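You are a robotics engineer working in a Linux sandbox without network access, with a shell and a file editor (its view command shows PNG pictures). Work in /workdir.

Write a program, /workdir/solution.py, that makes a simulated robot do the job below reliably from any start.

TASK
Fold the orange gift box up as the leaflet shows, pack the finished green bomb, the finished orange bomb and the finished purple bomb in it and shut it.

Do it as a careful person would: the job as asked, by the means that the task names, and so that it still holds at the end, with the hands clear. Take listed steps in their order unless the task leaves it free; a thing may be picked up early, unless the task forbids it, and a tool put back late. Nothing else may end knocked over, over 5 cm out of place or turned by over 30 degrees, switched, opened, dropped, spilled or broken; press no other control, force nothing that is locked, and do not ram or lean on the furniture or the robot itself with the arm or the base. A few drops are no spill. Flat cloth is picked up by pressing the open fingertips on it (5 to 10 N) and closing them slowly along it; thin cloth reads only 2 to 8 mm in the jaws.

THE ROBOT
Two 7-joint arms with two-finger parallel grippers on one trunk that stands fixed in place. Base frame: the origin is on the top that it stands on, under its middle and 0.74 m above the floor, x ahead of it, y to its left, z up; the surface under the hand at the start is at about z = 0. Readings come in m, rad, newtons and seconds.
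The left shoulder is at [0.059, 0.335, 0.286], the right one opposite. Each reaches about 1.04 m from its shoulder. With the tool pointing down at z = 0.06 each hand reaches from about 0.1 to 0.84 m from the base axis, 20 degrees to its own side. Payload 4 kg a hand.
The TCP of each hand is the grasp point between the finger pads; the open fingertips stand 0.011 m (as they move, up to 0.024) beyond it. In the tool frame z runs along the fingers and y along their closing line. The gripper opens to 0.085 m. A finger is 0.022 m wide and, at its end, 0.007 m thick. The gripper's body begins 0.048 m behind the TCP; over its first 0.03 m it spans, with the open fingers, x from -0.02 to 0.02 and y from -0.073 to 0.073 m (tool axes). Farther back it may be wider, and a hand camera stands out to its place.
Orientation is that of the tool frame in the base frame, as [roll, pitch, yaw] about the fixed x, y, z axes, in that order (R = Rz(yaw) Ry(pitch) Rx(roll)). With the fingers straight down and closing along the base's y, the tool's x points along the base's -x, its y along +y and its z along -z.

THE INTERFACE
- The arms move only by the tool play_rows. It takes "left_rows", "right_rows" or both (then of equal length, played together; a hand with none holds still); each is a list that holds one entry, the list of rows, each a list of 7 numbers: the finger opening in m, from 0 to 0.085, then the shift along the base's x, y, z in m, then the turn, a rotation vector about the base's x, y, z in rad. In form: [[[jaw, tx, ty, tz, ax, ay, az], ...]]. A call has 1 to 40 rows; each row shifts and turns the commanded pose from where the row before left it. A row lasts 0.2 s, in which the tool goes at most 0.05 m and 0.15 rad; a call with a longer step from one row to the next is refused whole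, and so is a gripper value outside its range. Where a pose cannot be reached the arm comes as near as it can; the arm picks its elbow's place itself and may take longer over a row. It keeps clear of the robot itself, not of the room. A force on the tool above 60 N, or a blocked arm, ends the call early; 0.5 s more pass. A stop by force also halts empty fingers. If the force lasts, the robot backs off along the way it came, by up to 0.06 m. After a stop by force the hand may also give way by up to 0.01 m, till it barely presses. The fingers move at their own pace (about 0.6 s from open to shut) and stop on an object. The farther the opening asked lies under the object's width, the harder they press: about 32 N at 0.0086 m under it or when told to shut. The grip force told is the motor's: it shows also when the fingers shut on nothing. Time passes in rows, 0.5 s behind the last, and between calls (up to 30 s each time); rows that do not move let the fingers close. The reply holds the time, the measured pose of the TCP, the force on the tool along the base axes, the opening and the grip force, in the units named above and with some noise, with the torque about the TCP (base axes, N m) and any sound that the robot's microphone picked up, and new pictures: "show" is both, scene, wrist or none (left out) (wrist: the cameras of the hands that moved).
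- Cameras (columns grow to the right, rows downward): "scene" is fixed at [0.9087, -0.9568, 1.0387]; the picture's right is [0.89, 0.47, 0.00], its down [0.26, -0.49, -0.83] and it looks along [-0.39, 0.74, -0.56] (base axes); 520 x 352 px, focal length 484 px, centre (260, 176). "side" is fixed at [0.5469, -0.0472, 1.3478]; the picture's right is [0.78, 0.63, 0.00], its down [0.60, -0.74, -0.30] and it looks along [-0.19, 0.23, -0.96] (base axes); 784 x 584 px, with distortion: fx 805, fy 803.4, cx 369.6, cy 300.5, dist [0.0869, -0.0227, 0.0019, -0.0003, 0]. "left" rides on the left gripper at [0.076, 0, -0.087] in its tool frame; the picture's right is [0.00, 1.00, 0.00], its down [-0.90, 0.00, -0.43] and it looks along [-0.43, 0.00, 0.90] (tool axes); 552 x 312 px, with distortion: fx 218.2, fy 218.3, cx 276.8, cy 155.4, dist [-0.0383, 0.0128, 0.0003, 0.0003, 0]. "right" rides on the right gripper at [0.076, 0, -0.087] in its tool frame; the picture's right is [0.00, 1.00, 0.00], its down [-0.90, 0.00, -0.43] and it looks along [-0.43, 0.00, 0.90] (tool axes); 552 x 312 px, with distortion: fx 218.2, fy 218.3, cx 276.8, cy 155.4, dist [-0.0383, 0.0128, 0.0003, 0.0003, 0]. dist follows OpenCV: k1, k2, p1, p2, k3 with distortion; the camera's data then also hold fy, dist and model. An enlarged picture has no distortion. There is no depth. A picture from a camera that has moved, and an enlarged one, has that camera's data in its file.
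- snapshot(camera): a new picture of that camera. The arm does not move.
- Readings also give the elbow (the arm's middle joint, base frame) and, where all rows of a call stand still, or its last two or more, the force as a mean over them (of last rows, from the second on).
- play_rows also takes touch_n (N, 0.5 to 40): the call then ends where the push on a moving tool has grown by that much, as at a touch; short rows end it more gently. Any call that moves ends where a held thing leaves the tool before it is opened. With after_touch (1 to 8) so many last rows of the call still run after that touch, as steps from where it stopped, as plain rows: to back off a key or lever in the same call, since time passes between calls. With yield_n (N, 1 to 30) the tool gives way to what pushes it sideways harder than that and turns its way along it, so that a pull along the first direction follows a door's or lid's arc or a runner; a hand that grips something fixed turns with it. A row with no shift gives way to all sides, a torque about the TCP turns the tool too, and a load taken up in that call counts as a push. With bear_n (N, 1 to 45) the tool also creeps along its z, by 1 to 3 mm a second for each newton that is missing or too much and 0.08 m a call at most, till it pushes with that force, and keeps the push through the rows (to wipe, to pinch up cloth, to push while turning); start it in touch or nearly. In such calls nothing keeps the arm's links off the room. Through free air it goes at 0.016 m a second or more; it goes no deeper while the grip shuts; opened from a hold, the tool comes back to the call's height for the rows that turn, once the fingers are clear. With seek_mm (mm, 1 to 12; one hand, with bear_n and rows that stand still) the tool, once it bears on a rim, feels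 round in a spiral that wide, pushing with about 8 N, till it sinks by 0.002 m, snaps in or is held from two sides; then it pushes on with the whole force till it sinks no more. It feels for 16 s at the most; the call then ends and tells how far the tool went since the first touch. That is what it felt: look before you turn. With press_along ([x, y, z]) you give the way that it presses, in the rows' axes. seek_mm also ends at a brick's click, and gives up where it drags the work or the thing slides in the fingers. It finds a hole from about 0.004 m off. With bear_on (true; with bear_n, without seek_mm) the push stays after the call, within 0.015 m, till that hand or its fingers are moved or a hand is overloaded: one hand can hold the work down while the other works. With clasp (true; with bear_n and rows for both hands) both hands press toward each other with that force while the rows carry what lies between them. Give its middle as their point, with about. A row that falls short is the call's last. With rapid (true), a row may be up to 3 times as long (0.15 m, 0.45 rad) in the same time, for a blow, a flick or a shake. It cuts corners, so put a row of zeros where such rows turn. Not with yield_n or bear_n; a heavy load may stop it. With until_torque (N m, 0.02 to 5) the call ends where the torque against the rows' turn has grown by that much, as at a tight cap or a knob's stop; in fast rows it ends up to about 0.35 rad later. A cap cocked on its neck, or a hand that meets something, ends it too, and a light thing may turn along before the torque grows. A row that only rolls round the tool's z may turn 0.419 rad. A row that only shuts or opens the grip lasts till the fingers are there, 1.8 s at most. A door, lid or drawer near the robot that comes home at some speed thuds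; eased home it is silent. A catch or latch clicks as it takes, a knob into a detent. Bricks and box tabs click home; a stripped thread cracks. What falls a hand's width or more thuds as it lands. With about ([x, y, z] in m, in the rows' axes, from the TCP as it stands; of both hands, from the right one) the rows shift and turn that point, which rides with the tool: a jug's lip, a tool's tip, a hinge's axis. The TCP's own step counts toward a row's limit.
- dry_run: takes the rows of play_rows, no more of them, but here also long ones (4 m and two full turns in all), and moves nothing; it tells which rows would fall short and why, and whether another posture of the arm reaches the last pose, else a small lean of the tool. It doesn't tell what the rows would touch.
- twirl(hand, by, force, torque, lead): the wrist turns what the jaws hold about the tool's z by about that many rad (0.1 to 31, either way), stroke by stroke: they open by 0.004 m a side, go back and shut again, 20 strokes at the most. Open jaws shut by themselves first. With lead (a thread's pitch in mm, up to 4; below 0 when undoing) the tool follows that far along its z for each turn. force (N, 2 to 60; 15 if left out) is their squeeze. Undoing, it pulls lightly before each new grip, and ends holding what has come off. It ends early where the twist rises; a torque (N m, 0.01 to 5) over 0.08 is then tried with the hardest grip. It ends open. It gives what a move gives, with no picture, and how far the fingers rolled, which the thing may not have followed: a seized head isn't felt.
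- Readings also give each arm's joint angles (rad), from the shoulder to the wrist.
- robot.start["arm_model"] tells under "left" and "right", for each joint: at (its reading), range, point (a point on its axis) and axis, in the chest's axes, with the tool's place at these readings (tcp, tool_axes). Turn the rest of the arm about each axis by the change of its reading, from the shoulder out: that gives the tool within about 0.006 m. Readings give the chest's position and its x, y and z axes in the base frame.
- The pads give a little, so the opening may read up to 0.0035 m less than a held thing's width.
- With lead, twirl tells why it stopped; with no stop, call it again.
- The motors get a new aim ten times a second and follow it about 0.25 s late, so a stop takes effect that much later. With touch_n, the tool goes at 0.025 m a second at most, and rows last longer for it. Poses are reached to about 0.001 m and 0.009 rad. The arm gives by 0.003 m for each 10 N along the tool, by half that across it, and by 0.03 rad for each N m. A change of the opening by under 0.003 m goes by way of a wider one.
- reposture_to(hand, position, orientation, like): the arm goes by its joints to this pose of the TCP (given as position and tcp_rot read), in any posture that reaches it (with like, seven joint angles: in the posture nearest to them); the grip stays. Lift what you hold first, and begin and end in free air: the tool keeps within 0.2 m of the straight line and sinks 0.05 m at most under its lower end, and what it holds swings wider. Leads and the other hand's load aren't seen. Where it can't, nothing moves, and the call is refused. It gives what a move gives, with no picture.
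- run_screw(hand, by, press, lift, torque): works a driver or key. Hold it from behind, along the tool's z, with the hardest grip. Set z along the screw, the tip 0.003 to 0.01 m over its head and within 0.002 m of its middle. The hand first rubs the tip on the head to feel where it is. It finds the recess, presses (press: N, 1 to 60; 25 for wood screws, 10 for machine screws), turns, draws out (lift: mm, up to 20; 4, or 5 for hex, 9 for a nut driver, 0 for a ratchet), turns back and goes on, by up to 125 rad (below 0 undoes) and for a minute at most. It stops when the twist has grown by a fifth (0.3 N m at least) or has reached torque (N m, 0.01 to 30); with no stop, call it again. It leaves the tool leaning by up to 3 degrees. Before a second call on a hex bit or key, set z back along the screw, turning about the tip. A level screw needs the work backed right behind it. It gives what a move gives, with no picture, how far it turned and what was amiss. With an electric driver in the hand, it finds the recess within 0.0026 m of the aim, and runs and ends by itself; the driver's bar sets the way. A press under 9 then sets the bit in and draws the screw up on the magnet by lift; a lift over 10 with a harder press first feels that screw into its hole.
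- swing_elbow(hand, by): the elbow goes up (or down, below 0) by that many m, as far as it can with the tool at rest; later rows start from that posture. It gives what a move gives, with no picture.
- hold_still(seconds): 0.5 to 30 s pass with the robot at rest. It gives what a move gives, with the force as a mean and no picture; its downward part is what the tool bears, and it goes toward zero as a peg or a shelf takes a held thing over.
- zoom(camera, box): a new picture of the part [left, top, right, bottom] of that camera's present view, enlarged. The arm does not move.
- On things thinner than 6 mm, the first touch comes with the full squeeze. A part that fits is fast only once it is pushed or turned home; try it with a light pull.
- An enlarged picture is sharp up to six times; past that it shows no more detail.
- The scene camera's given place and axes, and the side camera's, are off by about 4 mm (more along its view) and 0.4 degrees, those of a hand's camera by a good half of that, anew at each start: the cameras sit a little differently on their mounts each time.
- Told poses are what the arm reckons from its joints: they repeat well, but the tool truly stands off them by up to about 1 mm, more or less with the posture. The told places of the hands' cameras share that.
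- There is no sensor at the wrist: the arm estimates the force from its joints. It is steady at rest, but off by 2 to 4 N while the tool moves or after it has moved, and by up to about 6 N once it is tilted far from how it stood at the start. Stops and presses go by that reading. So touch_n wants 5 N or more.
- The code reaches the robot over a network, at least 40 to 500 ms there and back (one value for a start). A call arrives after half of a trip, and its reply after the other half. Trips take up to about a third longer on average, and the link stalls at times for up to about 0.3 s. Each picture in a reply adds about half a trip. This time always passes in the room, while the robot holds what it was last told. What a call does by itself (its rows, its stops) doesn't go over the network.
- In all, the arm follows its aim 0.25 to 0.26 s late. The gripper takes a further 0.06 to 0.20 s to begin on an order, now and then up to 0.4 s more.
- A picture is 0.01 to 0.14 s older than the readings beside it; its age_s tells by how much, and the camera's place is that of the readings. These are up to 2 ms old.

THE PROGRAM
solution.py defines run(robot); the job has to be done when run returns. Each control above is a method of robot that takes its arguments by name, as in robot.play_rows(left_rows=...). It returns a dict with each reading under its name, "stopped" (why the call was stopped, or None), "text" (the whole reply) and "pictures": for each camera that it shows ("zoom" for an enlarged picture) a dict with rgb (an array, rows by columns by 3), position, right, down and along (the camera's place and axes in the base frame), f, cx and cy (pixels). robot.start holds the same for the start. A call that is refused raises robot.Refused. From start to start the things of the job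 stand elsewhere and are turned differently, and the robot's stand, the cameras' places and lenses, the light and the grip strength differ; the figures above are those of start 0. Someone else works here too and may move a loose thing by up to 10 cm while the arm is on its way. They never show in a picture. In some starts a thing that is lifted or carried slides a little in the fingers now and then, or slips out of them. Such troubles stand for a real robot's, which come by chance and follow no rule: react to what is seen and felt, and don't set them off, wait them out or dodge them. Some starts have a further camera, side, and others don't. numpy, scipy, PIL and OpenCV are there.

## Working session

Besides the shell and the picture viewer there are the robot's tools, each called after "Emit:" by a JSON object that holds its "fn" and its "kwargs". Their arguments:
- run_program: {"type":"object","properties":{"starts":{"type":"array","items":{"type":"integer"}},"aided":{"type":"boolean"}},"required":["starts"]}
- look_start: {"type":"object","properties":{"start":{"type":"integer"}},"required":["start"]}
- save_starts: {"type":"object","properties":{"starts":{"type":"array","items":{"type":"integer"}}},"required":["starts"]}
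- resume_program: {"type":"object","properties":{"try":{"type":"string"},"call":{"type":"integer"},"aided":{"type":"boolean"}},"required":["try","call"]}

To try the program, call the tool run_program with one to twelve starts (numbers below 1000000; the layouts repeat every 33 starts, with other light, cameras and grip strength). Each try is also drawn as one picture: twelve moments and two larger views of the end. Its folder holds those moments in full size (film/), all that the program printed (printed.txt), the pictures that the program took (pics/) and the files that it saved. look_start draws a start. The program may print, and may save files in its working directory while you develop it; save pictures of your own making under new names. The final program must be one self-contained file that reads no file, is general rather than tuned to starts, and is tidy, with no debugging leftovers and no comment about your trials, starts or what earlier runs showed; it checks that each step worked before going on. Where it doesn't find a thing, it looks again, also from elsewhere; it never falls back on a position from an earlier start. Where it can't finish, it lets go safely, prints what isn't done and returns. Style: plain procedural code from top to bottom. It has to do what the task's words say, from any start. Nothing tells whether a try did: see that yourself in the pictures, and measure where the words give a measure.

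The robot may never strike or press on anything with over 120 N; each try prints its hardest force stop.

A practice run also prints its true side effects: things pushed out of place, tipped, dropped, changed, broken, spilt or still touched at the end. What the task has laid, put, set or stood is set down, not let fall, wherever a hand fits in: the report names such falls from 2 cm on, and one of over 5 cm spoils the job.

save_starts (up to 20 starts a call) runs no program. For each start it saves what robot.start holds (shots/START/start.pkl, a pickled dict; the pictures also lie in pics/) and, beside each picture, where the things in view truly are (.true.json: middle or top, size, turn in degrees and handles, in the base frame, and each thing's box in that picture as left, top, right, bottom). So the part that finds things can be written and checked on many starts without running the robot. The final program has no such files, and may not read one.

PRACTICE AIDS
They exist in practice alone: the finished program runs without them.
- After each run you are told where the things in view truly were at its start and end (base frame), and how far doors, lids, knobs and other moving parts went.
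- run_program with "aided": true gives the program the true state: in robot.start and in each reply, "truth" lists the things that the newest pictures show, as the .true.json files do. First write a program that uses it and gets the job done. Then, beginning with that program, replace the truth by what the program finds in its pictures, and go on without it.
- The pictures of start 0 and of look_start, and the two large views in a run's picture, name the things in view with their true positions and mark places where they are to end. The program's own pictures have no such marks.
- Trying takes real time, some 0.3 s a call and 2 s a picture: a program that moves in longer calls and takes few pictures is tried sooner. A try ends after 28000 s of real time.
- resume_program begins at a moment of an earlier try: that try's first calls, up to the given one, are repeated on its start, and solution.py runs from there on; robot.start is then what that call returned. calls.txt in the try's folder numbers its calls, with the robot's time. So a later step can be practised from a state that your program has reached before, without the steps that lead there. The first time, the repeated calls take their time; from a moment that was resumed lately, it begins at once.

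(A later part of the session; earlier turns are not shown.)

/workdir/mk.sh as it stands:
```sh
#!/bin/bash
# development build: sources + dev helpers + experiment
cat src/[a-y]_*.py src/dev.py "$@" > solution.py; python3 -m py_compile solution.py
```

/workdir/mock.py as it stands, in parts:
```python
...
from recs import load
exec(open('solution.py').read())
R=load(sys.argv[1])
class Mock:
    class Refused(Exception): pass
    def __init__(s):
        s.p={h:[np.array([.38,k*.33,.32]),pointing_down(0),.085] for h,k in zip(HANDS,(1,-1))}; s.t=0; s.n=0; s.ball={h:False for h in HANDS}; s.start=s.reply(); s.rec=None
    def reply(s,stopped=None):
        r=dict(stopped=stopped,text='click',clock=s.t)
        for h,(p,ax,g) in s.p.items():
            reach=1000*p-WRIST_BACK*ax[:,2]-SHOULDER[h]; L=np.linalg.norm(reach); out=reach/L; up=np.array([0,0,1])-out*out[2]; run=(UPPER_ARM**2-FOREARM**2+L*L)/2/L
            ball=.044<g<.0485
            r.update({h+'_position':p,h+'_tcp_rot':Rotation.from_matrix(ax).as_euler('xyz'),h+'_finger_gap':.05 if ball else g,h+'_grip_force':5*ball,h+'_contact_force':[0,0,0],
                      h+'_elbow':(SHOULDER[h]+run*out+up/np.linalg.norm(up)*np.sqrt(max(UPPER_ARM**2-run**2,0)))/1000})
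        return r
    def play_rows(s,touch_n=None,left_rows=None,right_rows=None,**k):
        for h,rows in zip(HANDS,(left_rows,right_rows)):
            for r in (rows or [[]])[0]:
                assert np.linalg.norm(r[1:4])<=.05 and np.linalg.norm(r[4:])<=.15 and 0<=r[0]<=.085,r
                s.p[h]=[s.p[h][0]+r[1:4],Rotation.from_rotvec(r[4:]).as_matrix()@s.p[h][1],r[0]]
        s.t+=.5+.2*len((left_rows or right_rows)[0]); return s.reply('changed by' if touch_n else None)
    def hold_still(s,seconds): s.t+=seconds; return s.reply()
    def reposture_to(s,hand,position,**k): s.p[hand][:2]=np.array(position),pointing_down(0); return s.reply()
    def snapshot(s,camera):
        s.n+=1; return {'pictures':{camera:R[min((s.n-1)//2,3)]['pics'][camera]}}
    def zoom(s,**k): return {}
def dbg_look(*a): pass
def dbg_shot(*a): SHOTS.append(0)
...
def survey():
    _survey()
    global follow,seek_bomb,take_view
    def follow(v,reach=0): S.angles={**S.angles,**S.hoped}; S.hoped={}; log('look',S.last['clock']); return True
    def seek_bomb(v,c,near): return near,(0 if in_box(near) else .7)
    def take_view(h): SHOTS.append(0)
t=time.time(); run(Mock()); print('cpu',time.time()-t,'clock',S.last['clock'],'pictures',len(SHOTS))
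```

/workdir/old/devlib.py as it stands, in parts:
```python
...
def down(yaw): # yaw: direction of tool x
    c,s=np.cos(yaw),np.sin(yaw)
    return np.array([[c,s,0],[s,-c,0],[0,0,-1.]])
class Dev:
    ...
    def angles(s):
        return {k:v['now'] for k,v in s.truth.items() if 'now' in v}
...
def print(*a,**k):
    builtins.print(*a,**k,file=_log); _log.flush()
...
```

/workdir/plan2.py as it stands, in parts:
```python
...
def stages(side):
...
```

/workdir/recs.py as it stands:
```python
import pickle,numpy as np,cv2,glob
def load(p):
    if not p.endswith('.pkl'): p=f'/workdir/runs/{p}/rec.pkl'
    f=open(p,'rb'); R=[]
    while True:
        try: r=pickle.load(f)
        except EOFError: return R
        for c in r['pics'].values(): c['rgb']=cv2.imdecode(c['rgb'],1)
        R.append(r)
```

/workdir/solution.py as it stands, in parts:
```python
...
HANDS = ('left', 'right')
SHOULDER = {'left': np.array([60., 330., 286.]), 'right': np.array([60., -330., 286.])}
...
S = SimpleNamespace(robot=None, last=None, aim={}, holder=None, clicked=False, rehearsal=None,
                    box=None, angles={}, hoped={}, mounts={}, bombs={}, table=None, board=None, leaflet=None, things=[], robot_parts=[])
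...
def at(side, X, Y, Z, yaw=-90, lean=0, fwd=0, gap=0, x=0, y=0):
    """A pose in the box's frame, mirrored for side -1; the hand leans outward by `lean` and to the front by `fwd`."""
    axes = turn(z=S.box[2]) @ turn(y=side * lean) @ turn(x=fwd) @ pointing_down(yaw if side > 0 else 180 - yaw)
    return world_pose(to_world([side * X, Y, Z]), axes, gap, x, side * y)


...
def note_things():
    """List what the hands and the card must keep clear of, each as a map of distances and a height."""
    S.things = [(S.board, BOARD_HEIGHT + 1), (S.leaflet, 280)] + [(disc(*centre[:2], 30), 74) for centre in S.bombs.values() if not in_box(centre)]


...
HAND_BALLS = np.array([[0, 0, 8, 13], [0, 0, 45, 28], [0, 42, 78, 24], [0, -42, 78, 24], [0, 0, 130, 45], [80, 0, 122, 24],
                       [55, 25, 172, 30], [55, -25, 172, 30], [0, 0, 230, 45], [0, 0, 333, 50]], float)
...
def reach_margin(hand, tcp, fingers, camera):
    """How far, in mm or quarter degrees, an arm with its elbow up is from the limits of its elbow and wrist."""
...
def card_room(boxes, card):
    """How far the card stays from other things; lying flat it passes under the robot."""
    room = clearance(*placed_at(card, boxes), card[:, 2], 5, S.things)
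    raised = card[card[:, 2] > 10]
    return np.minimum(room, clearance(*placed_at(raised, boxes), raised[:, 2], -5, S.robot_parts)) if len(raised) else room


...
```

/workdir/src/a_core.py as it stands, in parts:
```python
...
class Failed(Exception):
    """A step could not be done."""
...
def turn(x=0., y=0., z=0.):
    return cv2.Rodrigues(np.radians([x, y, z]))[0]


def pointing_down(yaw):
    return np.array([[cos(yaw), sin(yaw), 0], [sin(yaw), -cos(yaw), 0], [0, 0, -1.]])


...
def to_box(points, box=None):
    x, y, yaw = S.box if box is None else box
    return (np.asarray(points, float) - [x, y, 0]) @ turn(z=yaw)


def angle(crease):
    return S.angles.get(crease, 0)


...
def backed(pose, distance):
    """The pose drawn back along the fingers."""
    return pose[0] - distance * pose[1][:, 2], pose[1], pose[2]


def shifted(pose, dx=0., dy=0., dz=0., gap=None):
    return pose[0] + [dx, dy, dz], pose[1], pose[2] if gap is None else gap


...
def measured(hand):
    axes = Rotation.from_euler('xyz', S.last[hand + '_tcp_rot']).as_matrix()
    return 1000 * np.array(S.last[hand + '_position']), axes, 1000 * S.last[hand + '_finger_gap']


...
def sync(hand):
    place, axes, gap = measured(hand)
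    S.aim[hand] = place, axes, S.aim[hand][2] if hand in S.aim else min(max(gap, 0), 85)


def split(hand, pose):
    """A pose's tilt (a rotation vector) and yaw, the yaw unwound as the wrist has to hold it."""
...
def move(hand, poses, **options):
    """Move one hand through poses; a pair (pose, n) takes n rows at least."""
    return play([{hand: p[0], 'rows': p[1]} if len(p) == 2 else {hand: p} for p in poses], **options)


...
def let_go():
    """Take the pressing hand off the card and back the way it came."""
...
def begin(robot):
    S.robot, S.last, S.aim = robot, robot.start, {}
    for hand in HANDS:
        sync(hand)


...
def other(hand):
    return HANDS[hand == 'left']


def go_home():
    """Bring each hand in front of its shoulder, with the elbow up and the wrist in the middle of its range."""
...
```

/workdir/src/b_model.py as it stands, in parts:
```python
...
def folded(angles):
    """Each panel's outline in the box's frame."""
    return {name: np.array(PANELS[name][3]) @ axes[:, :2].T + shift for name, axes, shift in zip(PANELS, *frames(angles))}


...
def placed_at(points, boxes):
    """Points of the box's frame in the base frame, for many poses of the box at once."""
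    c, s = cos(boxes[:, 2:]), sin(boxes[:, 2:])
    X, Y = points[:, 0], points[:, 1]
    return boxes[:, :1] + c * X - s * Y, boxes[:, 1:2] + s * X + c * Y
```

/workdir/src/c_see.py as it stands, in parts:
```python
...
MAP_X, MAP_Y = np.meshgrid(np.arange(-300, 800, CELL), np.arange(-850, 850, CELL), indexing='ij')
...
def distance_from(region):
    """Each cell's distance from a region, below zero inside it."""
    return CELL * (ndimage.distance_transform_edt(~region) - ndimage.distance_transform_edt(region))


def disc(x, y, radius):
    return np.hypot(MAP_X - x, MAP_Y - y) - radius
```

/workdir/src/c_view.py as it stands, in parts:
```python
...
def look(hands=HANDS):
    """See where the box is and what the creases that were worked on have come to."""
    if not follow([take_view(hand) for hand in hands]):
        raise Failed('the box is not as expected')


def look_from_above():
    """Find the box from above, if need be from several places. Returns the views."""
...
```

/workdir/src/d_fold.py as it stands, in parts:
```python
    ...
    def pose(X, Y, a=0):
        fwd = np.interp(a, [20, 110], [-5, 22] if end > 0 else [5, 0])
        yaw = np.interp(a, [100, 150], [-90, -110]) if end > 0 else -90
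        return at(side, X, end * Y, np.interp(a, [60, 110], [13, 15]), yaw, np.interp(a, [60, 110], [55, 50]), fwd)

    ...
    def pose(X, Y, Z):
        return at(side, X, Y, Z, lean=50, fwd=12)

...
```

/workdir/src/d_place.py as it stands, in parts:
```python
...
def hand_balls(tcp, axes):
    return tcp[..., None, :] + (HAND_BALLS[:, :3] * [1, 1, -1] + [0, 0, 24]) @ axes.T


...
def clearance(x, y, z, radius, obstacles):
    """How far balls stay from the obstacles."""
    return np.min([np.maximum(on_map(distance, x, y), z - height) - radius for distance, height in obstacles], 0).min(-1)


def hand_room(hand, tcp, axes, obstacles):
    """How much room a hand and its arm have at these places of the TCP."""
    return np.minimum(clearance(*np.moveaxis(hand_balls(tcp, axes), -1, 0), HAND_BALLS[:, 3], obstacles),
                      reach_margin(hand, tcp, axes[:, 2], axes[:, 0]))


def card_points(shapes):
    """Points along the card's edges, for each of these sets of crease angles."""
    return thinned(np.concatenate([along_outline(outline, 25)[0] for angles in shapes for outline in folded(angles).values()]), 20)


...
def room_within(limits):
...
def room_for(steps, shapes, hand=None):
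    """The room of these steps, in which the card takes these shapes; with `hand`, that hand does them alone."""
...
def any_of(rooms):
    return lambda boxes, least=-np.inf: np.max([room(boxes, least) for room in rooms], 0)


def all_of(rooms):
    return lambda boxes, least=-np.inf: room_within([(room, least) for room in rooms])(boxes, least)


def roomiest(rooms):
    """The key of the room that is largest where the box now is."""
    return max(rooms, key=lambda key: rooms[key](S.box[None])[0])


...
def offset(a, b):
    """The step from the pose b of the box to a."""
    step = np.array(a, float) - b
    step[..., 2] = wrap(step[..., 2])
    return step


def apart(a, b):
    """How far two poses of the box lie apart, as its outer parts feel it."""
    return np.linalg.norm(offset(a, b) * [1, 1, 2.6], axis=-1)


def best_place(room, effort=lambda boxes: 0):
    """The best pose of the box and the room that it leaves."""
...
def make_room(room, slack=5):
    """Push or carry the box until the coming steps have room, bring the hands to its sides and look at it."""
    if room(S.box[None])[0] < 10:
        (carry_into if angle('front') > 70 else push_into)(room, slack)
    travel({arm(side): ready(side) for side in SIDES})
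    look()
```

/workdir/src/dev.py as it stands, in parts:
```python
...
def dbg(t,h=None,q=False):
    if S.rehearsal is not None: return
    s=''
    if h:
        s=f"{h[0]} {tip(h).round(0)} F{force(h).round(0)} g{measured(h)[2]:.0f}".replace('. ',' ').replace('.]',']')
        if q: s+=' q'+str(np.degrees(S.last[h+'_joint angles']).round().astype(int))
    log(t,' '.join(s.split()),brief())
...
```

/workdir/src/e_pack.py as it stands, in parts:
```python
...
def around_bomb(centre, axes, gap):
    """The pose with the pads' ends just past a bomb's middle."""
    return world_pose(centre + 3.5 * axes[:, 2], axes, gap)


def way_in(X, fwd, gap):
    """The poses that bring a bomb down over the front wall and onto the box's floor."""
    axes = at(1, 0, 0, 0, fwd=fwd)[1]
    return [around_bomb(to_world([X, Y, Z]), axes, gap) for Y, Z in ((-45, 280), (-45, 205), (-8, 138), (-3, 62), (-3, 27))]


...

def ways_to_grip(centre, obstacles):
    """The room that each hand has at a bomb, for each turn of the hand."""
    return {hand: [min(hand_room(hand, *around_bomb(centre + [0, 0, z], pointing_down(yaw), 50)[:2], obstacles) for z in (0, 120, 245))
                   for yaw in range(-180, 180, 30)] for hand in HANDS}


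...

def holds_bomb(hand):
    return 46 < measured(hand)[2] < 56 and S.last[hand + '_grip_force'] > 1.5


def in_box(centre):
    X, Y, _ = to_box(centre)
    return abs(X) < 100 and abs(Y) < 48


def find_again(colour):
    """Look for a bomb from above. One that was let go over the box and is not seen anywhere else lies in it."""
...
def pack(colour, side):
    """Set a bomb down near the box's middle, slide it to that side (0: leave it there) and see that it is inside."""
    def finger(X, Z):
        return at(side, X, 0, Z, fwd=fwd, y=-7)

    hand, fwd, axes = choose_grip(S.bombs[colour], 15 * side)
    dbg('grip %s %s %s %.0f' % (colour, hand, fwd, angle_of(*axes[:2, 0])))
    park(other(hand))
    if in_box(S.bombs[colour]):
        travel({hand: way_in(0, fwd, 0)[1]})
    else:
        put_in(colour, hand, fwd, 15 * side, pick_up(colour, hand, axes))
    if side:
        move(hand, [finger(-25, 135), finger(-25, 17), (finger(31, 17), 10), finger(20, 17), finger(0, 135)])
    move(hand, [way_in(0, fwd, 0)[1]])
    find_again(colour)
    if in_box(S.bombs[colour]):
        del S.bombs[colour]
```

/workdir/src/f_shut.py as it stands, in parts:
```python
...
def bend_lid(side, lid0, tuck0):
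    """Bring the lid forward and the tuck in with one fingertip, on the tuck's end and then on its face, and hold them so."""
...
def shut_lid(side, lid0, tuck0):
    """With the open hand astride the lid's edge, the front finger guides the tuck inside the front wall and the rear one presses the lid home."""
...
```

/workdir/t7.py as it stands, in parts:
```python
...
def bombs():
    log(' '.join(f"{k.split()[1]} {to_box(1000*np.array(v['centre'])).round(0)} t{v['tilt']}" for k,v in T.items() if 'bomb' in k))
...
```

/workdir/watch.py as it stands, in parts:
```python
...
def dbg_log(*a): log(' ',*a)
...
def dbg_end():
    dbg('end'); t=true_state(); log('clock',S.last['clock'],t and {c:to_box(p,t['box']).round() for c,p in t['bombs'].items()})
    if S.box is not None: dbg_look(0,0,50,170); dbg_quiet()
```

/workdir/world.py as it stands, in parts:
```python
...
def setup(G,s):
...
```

```bash
cd /workdir && python3 - <<'EOF'
p='src/e_pack.py'; s=open(p).read()
a=s.index("def ways_to_grip("); b=s.index("def holds_bomb(")
s=s[:a]+'''def room_at_bomb(hand, centre, axes, obstacles=()):
    tall = [thing for thing in S.things if thing[1] > 100] + S.robot_parts
    return min(hand_room(hand, *around_bomb(centre + [0, 0, z], axes, 50)[:2], [*tall, *obstacles]) for z in (0, 120, 245))


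def packing_room():
    """The room to reach into the box with hands that get at the bombs, the box being well clear of these."""
    def clear_of_bombs(boxes):
        return clearance(*placed_at(card, boxes), 0, 0, around)

    card, outside = card_points([S.angles]), [centre for centre in S.bombs.values() if not in_box(centre)]
    around, able = [(disc(*centre[:2], 75), 1) for centre in outside], set()
    for centre in outside:
        margins = {hand: max(room_at_bomb(hand, centre, pointing_down(yaw)) for yaw in range(0, 360, 30)) for hand in HANDS}
        able.add(tuple(hand for hand in HANDS if margins[hand] >= min(20, max(margins.values()))))
    return all_of([any_of([room_for([(reach_in, fwd)], [S.angles], hand) for hand in hands for fwd in (0, 20)]) for hands in able]
                  + [room_within([(clear_of_bombs,)])])


def choose_grip(colour, X):
    """The hand, its lean and its axes at the bomb that suit both the picking and the putting."""
    def worth(choice):
        hand, fwd, axes = choice
        putting = way_in(X, fwd, 50)
        room = min([40, room_at_bomb(hand, centre, axes, box)] + [hand_room(hand, *pose[:2], S.things + S.robot_parts) for pose in putting]
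                   + [np.linalg.norm(centre + y * axes[:, 1] - place) - 25 for y in (-43, 43) for place in neighbours])
        swing = abs(split(hand, around_bomb(centre, axes, 50))[1] - split(hand, putting[0])[1])
        return room - 0.5 * fwd - 0.03 * swing - 0.01 * abs(centre[1] - SHOULDER[hand][1])

    centre, neighbours = S.bombs[colour], [place for name, place in S.bombs.items() if name != colour]
    along, across, _ = np.moveaxis(to_box(np.stack([MAP_X, MAP_Y, 0 * MAP_X], -1)), -1, 0)
    box = [(distance_from((abs(along) < 110) & (across > front) & (across < back)), height) for front, back, height in ((-55, 55, 72), (0, 105, 230))]
    box *= not in_box(centre)
    return max(((hand, fwd, turn(z=yaw) @ at(1, 0, 0, 0, fwd=fwd)[1]) for hand in HANDS for fwd in (0, 10, 20) for yaw in range(-180, 180, 10)), key=worth)


'''+s[b:]
s=s.replace("choose_grip(S.bombs[colour], 15 * side)","choose_grip(colour, 15 * side)")
open(p,'w').write(s)
EOF
cat > src/g_main.py <<'EOF'


# ---------------------------------------------------------------- the job

def held(hold, steps, hoped):
    """Hold the box down, see where exactly it lies, do the steps, let go and see whether the creases have come to the hoped angles."""
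    before = S.box
    hold[0](*hold[1:])
    S.hoped = {'floor': 0} if angle('floor') > 4 else {}
    look([other(S.holder[0])])
    if apart(before, S.box) > 11:
        raise Failed('the box is no longer where it was')
    S.hoped = hoped
    for step, *arguments in steps:
        step(*arguments)
    let_go()
    look()


def withdraw():
    """Draw the hands back and up: first the working one, opened a little, then the one that holds the box down."""
    holder, S.holder = S.holder and S.holder[0], None
    for hand in sorted(HANDS, key=lambda hand: hand == holder):
        for away in (lambda pose: pose, lambda pose: backed(pose, 70 * (pose[0][2] < 200)), high, high):
            sync(hand)
            try:
                move(hand, [(away(shifted(S.aim[hand], gap=min(measured(hand)[2] + 4 * (hand != holder), 85))), 3)], step=15, roughly=True)
            except Failed as why:
                dbg_log('withdraw', hand, why)
                continue
    go_home()


def until(done, what, attempt, tries=4):
    """Repeat an attempt, which is told its number, until its result is seen. Places where an arm fell short are shunned meanwhile."""
    for number in range(tries):
        if done():
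            break
        try:
            attempt(number)
        except Failed as why:
            print(f'Trouble in {what}: {why}')
            dbg('FAILED %s: %s' % (what, why))
            S.too_tight += [S.box] * ('reach' in str(why))
            withdraw()
            look_from_above()
        dbg('== ' + what)
    S.too_tight = []
    if not done():
        raise Failed(what)


def ears(sides, ends, to):
    return {('ear', side, end): to for side in sides for end in ends}


def on_both_sides(rooms, work):
    """Do some work on one side of the box and on the other, first where there is more room."""
    first = roomiest(rooms)
    work(first)
    work(-first)


def raise_walls():
    """Crease the front and the back wall and stand them up, each from the side that has more room."""
    creasing = {side: room_for([(hold_back_wall, side), (crease_front_wall, side, 6), (crease_back_wall, side)],
                               [{}, {'floor': 25, 'back': 25, 'front': 30}]) for side in SIDES}
    back = {side: room_for([(hold_side_flap, side), (stand_back_wall, side), (fold_back_wall, side, 159)],
                           [{'back': 25}, {'back': 60}, {'back': 155, 'lid': -10}]) for side in SIDES}
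    front = {side: room_for([(hold_side_flap, side), (fold_front_wall, side, 158)], [{'back': 90}]) for side in SIDES}

    def side_for(stages, slack=14):
        make_room(all_of([any_of(rooms.values()) for rooms in stages]), slack)
        return roomiest(stages[0])

    def front_crease(number):
        side = side_for([creasing, back, front], 5)
        held((hold_back_wall, side), [(crease_front_wall, side, 6 + 1.5 * number)], {'front': 19})

    def back_crease(number):
        side = side_for([creasing, back, front])
        held((hold_back_wall, side), [(crease_back_wall, side)], {'front': 22, 'back': 23, 'floor': 23})

    def back_wall(number):
        side = side_for([back, front])
        steps = [(stand_back_wall, side)] * int(angle('back') < 50) + [(fold_back_wall, side, 158 + 2 * number)]
        held((hold_side_flap, side), steps, {'back': 92, 'lid': 0, **ears(SIDES, [1], -22)})

    def front_wall(number):
        S.angles['floor'] = 0
        side = side_for([front])
        held((hold_side_flap, side), [(fold_front_wall, side, 157 + 2 * number)], {'front': 89, **ears(SIDES, [-1], -13)})

    until(lambda: angle('front') > 9, 'creasing the front wall', front_crease, 6)
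    until(lambda: angle('back') > 11, 'creasing the back wall', back_crease)
    until(lambda: angle('back') > 86.5, 'standing the back wall up', back_wall)
    until(lambda: angle('front') > 82, 'standing the front wall up', front_wall)


def turn_ears_in():
    def room(side):
        return room_for([(hold_floor, side), (fold_ears, side, {1: 165, -1: 165})], [S.angles])

    def work(side):
        def open_ends():
            return [end for end in (1, -1) if angle(('ear', side, end)) < 78]

        def attempt(number):
            make_room(room(side))
            held((hold_floor, side), [(fold_ears, side, {end: 165 + 3 * number for end in open_ends()})],
                 {'front': 84, 'back': 83, **ears([side], (1, -1), 93)})

        until(lambda: not open_ends(), 'turning the ears in', attempt)

    on_both_sides({side: room(side) for side in SIDES}, work)


def side_wall_room(side):
    return room_for([(hold_floor, side, 36, 16, 4), (crease_side, side, 7), (square_front_wall, side), (square_back_wall, side, 88),
                     (roll_side, side, False), (seat_tab, side)], [S.angles, {**S.angles, ('outer', side): 50}])


def make_side_wall(side):
    """Crease a side flap, set the front and back wall upright for it, and roll it over the ears until it is locked."""
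    hold, room, outer, top, inner = (hold_floor, side, 36, 16, 4), side_wall_room(side), ('outer', side), ('top', side), ('inner', side)
    wall, seatings = {outer: 90, top: 84, inner: 95}, []

    def crease(number):
        make_room(room)
        held(hold, [(crease_side, side, 7 + 1.5 * number)], {outer: 12, top: 3, inner: 3})

    def walls_square():
        return angle('front') > 85.5 and abs(angle('back') - 88.7) < 2.6

    def square(number):
        make_room(room, 14)
        aim = 88.5 + number * (2 if angle('back') < 88.7 else -4)
        held(hold, [(square_front_wall, side)] * int(angle('front') < 87) + [(square_back_wall, side, aim)], {'front': 89, 'back': 89})

    def standing():
        return angle(outer) > 80 and angle(top) + angle(inner) > 150

    def roll(number):
        for count in range(3):
            if not standing() and (not walls_square() or number + count == 0 and angle(('outer', -side)) < 80):
                square(count)
        make_room(room, 14)
        seatings.append(standing())
        held(hold, [(straddle_side, side) if standing() else (roll_side, side, angle(top) + angle(inner) > 60), (seat_tab, side)], wall)

    until(lambda: folded(S.angles)[inner][:, 2].max() > 22, 'creasing a side flap', crease, 5)
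    until(lambda: standing() and (S.clicked or sum(seatings) > 1), 'rolling a side wall', roll, 5)
    S.angles.update(wall)


def turn_wings_in():
    def room(side):
        return room_for([(hold_floor, side, 22, 50), (fold_wing, side, 171)], [S.angles])

    def work(side):
        def attempt(number):
            make_room(room(side))
            held((hold_floor, side, 22, 50), [(fold_wing, side, 171 + 2 * number)], {('wing', side): 100})

        until(lambda: angle(('wing', side)) > 80, 'turning a wing in', attempt)

    on_both_sides({side: room(side) for side in SIDES}, work)


def bend_tuck():
    def attempt(number):
        rooms = {side: room_for([(hold_floor, side, 22, 50), (crease_tuck, side)], [S.angles, {**S.angles, 'lid': -58}]) for side in SIDES}
        make_room(any_of(rooms.values()))
        side = roomiest(rooms)
        held((hold_floor, side, 22, 50), [(crease_tuck, side)], {'back': 87, 'lid': -24, 'tuck': 45})

    until(lambda: angle('tuck') > 28, 'creasing the tuck', attempt, 3)


def shutting_rooms():
    return {side: room_for([(bend_lid, side, -28, 45), (shut_lid, side, 25, 68)], [S.angles]) for side in SIDES}


def pack_bombs():
    """Pack the bombs, if possible at a place where the box can also be shut."""
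    for colour, place in (('green', 1), ('orange', -1), ('purple', 0)):
        def attempt(number):
            if number:
                find_again(colour)
            if not in_box(S.bombs[colour]):
                room = packing_room()
                both = all_of([room, any_of(shutting_rooms().values())])
                make_room(both if len(S.bombs) == 3 and best_place(both)[1] > 12 else room)
            pack(colour, place)

        until(lambda: colour not in S.bombs, f'packing the {colour} bomb', attempt, 7)


def shut_box():
    def lid():
        return angle('lid') + angle('back') - 90

    def side_for(slack):
        make_room(any_of(rooms.values()), slack)
        return roomiest(rooms)

    def bend(number):
        side = side_for(8)
        S.hoped = {'back': 90, 'lid': 28, 'tuck': 68}
        bend_lid(side, lid(), angle('tuck'))
        look()

    def shut(number):
        until(lambda: lid() > 8 and angle('tuck') > 55, 'bending the lid forward', bend, 3)
        side = side_for(14)
        S.hoped = {'lid': 90, 'tuck': 88}
        shut_lid(side, lid(), angle('tuck'))
        look()

    rooms = shutting_rooms()
    until(lambda: lid() > 83, 'shutting the lid', shut)


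def run(robot):
    begin(robot)
    try:
        go_home()
        survey()
        raise_walls()
        turn_ears_in()
        on_both_sides({side: side_wall_room(side) for side in SIDES}, make_side_wall)
        turn_wings_in()
        bend_tuck()
        pack_bombs()
        shut_box()
        print('The box is folded, packed and shut.')
    except Failed as why:
        print('Not done:', why, 'and all that follows it.')
        withdraw()
    dbg_end()
EOF
./mk.sh watch.py && python3 mock.py 057_start46 && grep -E "^room|^pushed|^carried|^grip|FAILED|==" log.txt | grep -v ", 0 at" | cut -c1-120
```

```text
The box is folded, packed and shut.
cpu 17.035646438598633 clock 943.1000000000001 pictures 121
room -61, 27 at [ 395. -200.   88.]  
pushed to [253.6 -69.9 120.6] l [ 30 -136 130] F[0 0 0] g0 
pushed to [ 325.7 -182.2  103.3] r [262 28 130] F[0 0 0] g0 
pushed to [ 394.8 -198.    87.8] l [141 217 130] F[0 0 0] g0 
== creasing the front wall  
== creasing the back wall  
== standing the back wall up  
== standing the front wall up  
room -4, 27 at [ 395. -246.   85.]  
carried to [ 395. -246.   85.] r [ 30 -51 200] F[0 0 0] g30 
== turning the ears in  
room -55, 31 at [ 345. -192.   91.]  
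carried to [ 345. -192.   91.] r [ 30 -51 200] F[0 0 0] g30 
== turning the ears in  
== creasing a side flap  
== rolling a side wall  
== creasing a side flap  
== rolling a side wall  
== turning a wing in  
room 1, 45 at [ 365. -200.   88.]  
carried to [ 365. -200.   88.] r [ 30 -51 200] F[0 0 0] g30 
== turning a wing in  
== creasing the tuck  
room 7, 31 at [ 380. -160.   92.]  
carried to [ 380. -160.   92.] l [ 30 -51 200] F[0 0 0] g30 
grip green left 0 2  
== packing the green bomb  
grip orange right 20 -78  
== packing the orange bomb  
grip purple left 0 2  
== packing the purple bomb  
== bending the lid forward  
== shutting the lid  
```

```bash
cd /workdir && cat > mock2.py <<'EOF'
"""kinematic test of the whole flow on true layouts with noisy pushes: mock2.py N..."""
import sys,time,world,glob
src=open('mock.py').read()
exec(open('solution.py').read())
exec(src[src.index('class Mock'):src.index('def dbg_look')])
def dbg_look(*a): pass
rng=np.random.default_rng(int(__import__('os').environ.get('SEED',0))); OUT=[]; WORST={}; STAGE=['']
def log(*a): OUT.append(' '.join(' '.join(map(str,a)).split()))
def survey():
    keep=S.last,dict(S.aim); world.setup(globals(),N); S.last,S.aim=keep
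    S.board=S.things[1][0]; S.leaflet=S.things[2][0] if len(S.things)>2 else disc(0,0,-1000); S.angles={}; S.hoped={}; note_things()
def follow(v,reach=0): S.angles={**S.angles,**S.hoped}; S.hoped={}; return True
def seek_bomb(v,c,near): return near,(0 if in_box(near) else .7)
def take_view(h): pass
_pb=push_blank
def push_blank(hand,axes,spot,normal,boxes):
    _pb(hand,axes,spot,normal,boxes); d=offset(boxes[-1],boxes[0]); L=apart(boxes[-1],boxes[0])
    S.box=boxes[0]+d*[*[1-abs(rng.normal(0,.1))]*2,1.05-abs(rng.normal(0,.2))]+rng.normal(0,1,3)*[1,1,.3]*(1+.04*L)
    c=card_room(S.box[None],card_points([S.angles]))[0]
    if c<-3: log('  TOUCH %.0f'%c)
_rows=Mock.play_rows
def rows(s,**k):
    if S.table is not None:
      for h in HANDS:
        p,ax=s.p[h][0].copy(),s.p[h][1]
        for r in (k.get(h+'_rows') or [[]])[0]:
            p=p+r[1:4]; ax=Rotation.from_rotvec(r[4:]).as_matrix()@ax
            m=reach_margin(h,1000*p,ax[:,2],ax[:,0]); b=hand_balls(1000*p,ax); c=clearance(*b.T,HAND_BALLS[:,3],[t for t in S.things if t[1]>100]+S.robot_parts)
            f=sys._getframe(1); names=[]
            while f: names.append(f.f_code.co_name); f=f.f_back
            who='<'.join([n for n in names if n not in('call','play','move','touch')][:2])
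            for tag,v in(('reach',m),('hit',c)):
                if v<WORST.get((tag,who),(0,))[0]: WORST[tag,who]=round(float(v)),h[0],(1000*p).round()
    return _rows(s,**k)
Mock.play_rows=rows
for N in map(int,sys.argv[1:]):
    OUT.clear(); WORST.clear(); S.table=None; t=time.time(); print('==== layout',N,end=' '); run(Mock())
    s=''
    for l in OUT:
        if l.startswith('room'): s+='\n  '+l.replace('. ',' ').replace('.]',']')+' '
        elif l.startswith('pushed'): s+='p'
        elif l.startswith('carried'): s+='c'
        elif l.startswith('=='): s+=' '+l.split()[1][:5]+'-'+l.split()[-2][:4]
        elif 'TOUCH' in l or 'FAILED' in l or l.startswith('grip'): s+=' ('+l+')'
    print(s[1:]); print('  cpu %.0f clock %.0f'%(time.time()-t,S.last['clock']),*['\n  ! %s %s %s'%(*k,v) for k,v in WORST.items()],flush=True)
EOF
(python3 mock2.py 14 25 18 > o1.txt 2>&1 & python3 mock2.py 28 29 30 > o2.txt 2>&1; wait); cat o1.txt o2.txt | cut -c1-220
```

```text
==== layout 14 The box is folded, packed and shut.
  room -58, 8 at [250 -20 162] ppppp creas-fron
  room 4, 8 at [250 -14 161]  creas-back
  room 4, 8 at [250 -8 165]  stand-wall stand-wall
  room -22, 41 at [240 -20 118] c turni-ears
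  room -272, 26 at [230 180 78] c turni-ears
  room -28, 29 at [255 268 48] c creas-side rolli-side
  room -54, 28 at [260 54 105] cc creas-side rolli-side turni-wing
  room -123, 32 at [245 52 75] c turni-wing creas-the
  room -57, 26 at [ 210 -154 18] c (grip green left 0 -72) packi-gree (grip orange left 0 -72) packi-oran (grip purple left 0 -72) packi-purp bendi-lid shutt-the
  cpu 40 clock 1132 
  ! hit travel<push_blank (-20, 'l', array([ 14.,  79., 327.])) 
  ! hit travel<views_from_above (-35, 'l', array([  9., -59., 327.])) 
  ! hit hold_down<hold_back_wall (-24, 'l', array([192., -59., 150.])) 
  ! hit let_go<held (-24, 'l', array([192., -59., 150.])) 
  ! hit stand_back_wall<held (-57, 'l', array([ 75.,  23., 225.])) 
  ! hit fold_back_wall<held (-78, 'l', array([ 23., -12., 213.])) 
  ! hit travel<park (-65, 'r', array([ 112., -292.,  308.]))
==== layout 25 The box is folded, packed and shut.
  room -54, -3 at [230 -46 155] pppppp creas-fron
  room -11, -3 at [230 -46 155]  creas-back
  room -11, -3 at [230 -46 155]  stand-wall
  room 1, 28 at [195 -34 119]  stand-wall turni-ears
  room -66, 31 at [205 234 78] c turni-ears
  room -34, 29 at [225 84 112] c creas-side rolli-side
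  room -157, 29 at [205 -26 -12] cc creas-side rolli-side turni-wing
  room -76, 31 at [275 -60 99] c turni-wing creas-the
  room -63, 26 at [ 210 -154 18] c (grip green left 0 -72) packi-gree (grip orange left 0 -72) packi-oran (grip purple left 0 -72) packi-purp bendi-lid shutt-the
  cpu 43 clock 1128 
  ! hit travel<push_blank (-55, 'l', array([ -7.,  -3., 323.])) 
  ! hit travel<views_from_above (-46, 'l', array([-25., -47., 324.])) 
  ! hit stand_back_wall<held (-52, 'l', array([ 49., -28., 218.])) 
  ! hit fold_back_wall<held (-64, 'l', array([ 11.,  -5., 215.])) 
  ! hit travel<park (-65, 'r', array([ 112., -292.,  308.])) 
  ! hit travel<make_room (-12, 'l', array([ 70., -60., 317.]))
==== layout 18 The box is folded, packed and shut.
  room -110, 24 at [ 195 134 -112] pppp creas-fron creas-back stand-wall stand-wall
  room -33, 35 at [ 215 114 -128] c turni-ears
  room -166, 27 at [280 180 91] c turni-ears
  room -31, 31 at [285 188 72] c creas-side rolli-side
  room -24, 29 at [ 170 40 -165] cc creas-side rolli-side
  room -70, 28 at [275 166 91] cc turni-wing
  room -57, 33 at [290 314 92] c turni-wing
  room -12, 29 at [295 220 105] c creas-the
  room -36, 17 at [345 188 89] c (grip green left 0 29) packi-gree (grip orange left 10 59) packi-oran (grip purple left 20 79) packi-purp bendi-lid shutt-the
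  cpu 37 clock 1131 
  ! hit travel<push_blank (-3, 'r', array([ 52.,  66., 303.])) 
  ! reach travel<push_blank (-25, 'r', array([353., 274., 300.])) 
  ! reach travel<views_from_above (-24, 'r', array([329., 283., 300.])) 
  ! hit hold_down<hold_floor (-29, 'r', array([120.,  32., 213.])) 
  ! hit let_go<held (-29, 'r', array([120.,  32., 213.])) 
  ! hit travel<make_room (-52, 'r', array([ 52.,  15., 324.])) 
  ! hit travel<park (-59, 'r', array([ 12.,   2., 303.]))
==== layout 28 The box is folded, packed and shut.
  room -101, 12 at [265 -6 165] pppppp creas-fron
  room 7, 11 at [270 0 165]  creas-back
  room 7, 11 at [270 0 165]  stand-wall stand-wall
  room -65, 42 at [255 -14 -32] cc turni-ears
  room -133, 28 at [300 -52 105] cc turni-ears creas-side rolli-side
  room -27, 35 at [ 245 -128 78] c creas-side rolli-side
  room -9, 30 at [ 265 -120 75] c turni-wing
  room -69, 29 at [ 255 -106 99] c turni-wing creas-the
  room -46, 26 at [ 210 -154 18] c (grip green left 10 -72) packi-gree (grip orange left 0 -72) packi-oran (grip purple left 0 -72) packi-purp bendi-lid shutt-the
  cpu 41 clock 1112 
  ! reach travel<push_blank (-12, 'l', array([ 202., -311.,  300.])) 
  ! hit travel<push_blank (-19, 'l', array([ 13., -79., 332.])) 
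  ! hit hold_down<hold_back_wall (-7, 'l', array([198., -22., 165.])) 
  ! hit let_go<held (-35, 'l', array([118.,  25., 217.])) 
  ! hit stand_back_wall<held (-61, 'l', array([ 92.,  -1., 222.])) 
  ! hit fold_back_wall<held (-59, 'l', array([ 45., -17., 213.])) 
  ! hit hold_down<hold_floor (-35, 'l', array([118.,  25., 217.])) 
  ! hit travel<carry (-15, 'l', array([126.,  43., 300.])) 
  ! hit travel<park (-65, 'r', array([ 112., -292.,  308.]))
==== layout 29 The box is folded, packed and shut.
  room -76, 8 at [250 -18 162] pppppp creas-fron
  room 6, 8 at [260 -12 162]  creas-back
  room 6, 8 at [260 -12 162]  stand-wall
  room 6, 26 at [240 0 138]  stand-wall
  room -19, 31 at [250 -20 115] c turni-ears
  room -169, 28 at [170 -26 -15] cc turni-ears creas-side rolli-side
  room -75, 28 at [305 12 99] c creas-side rolli-side turni-wing
  room -83, 27 at [300 -6 81] c turni-wing creas-the
  room -68, 26 at [ 210 -154 18] c (grip green left 10 -72) packi-gree (grip orange left 0 -72) packi-oran (grip purple left 0 -72) packi-purp bendi-lid shutt-the
  cpu 37 clock 1073 
  ! hit travel<push_blank (-24, 'r', array([ 11.,  50., 315.])) 
  ! hit travel<views_from_above (-32, 'r', array([ 48.,  11., 323.])) 
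  ! hit hold_down<hold_back_wall (-21, 'l', array([197., -68., 150.])) 
  ! hit let_go<held (-21, 'l', array([197., -68., 150.])) 
  ! hit stand_back_wall<held (-44, 'l', array([ 70.,  18., 228.])) 
  ! hit fold_back_wall<held (-76, 'l', array([ 31.,  -8., 217.])) 
  ! hit travel<carry (-10, 'l', array([  6., -69., 300.])) 
  ! reach travel<carry (-2, 'l', array([284.,  29., 300.])) 
  ! reach carry<carry_into (-2, 'l', array([284.,  29., 185.])) 
  ! hit travel<make_room (-43, 'l', array([ 37., -12., 320.])) 
  ! hit hold_down<hold_floor (-6, 'l', array([  4., -74., 225.])) 
  ! hit travel<park (-65, 'r', array([ 112., -292.,  308.]))
==== layout 30 The box is folded, packed and shut.
  room -87, 8 at [ 175 134 -115] ppppp creas-fron
  room 8, 8 at [ 175 140 -112]  creas-back
  room 8, 13 at [ 180 140 -112]  stand-wall
  room 8, 34 at [ 185 132 -119]  stand-wall
  room -45, 37 at [300 214 -98] c turni-ears
  room -98, 28 at [240 252 91] cc turni-ears
  room 4, 27 at [ 365 308 -108] cc creas-side rolli-side
  room -2, 35 at [270 340 65] cc creas-side rolli-side turni-wing
  room -19, 38 at [255 372 89] c turni-wing
  room -42, 30 at [255 194 102] c creas-the
  room -48, 13 at [225 134 162] c (grip green right 10 32) packi-gree (grip orange right 10 2) packi-oran (grip purple right 10 -28) packi-purp bendi-lid shutt-the
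  cpu 53 clock 1142 
  ! hit travel<make_room (-17, 'r', array([ 43.,  77., 322.])) 
  ! reach hold_down<hold_side_flap (-2, 'l', array([242., 292.,   3.])) 
  ! hit stand_back_wall<held (-29, 'r', array([ 53.,  65., 228.])) 
  ! hit fold_back_wall<held (-55, 'r', array([ 85.,   1., 219.])) 
  ! reach let_go<held (-2, 'l', array([242., 292.,   9.])) 
  ! reach travel<carry (-10, 'r', array([290., 283., 300.])) 
  ! reach carry<carry_into (-2, 'r', array([245., 191., 185.])) 
  ! reach travel<views_from_above (-23, 'r', array([450., 130., 390.])) 
  ! reach travel<make_room (-23, 'r', array([450., 130., 390.])) 
  ! hit travel<park (-63, 'l', array([111., 290., 307.])) 
  ! hit shut_lid<shut (-4, 'r', array([371.,  61., 227.]))
```

View /workdir/start0/pics/000_scene.png

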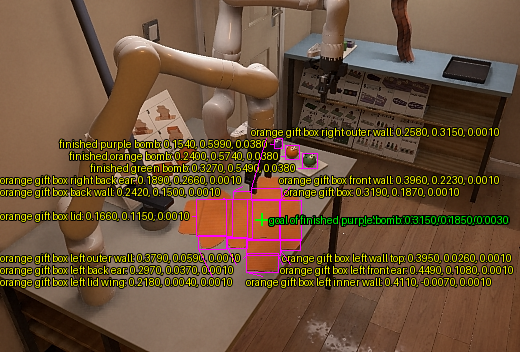

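```bash
cd /workdir && ls shots/14/pics shots/18/pics | head -30; python3 - <<'EOF'
import cv2,glob,numpy as np
ims=[]
for n in (14,25,18,30):
    f=sorted(glob.glob(f'shots/{n}/pics/*scene.png'))[0]; ims.append(cv2.resize(cv2.imread(f),(780,528),interpolation=cv2.INTER_CUBIC))
cv2.imwrite('v/a.png',np.vstack([np.hstack(ims[:2]),np.hstack(ims[2:])]))
EOF
```

```text
shots/14/pics:
000_left.json
000_left.png
000_left.true.json
000_right.json
000_right.png
000_right.true.json
000_scene.json
000_scene.png
000_scene.true.json
000_side.json
000_side.png
000_side.true.json

shots/18/pics:
000_left.json
000_left.png
000_left.true.json
000_right.json
000_right.png
000_right.true.json
000_scene.json
000_scene.png
000_scene.true.json
000_side.json
000_side.png
000_side.true.json
```

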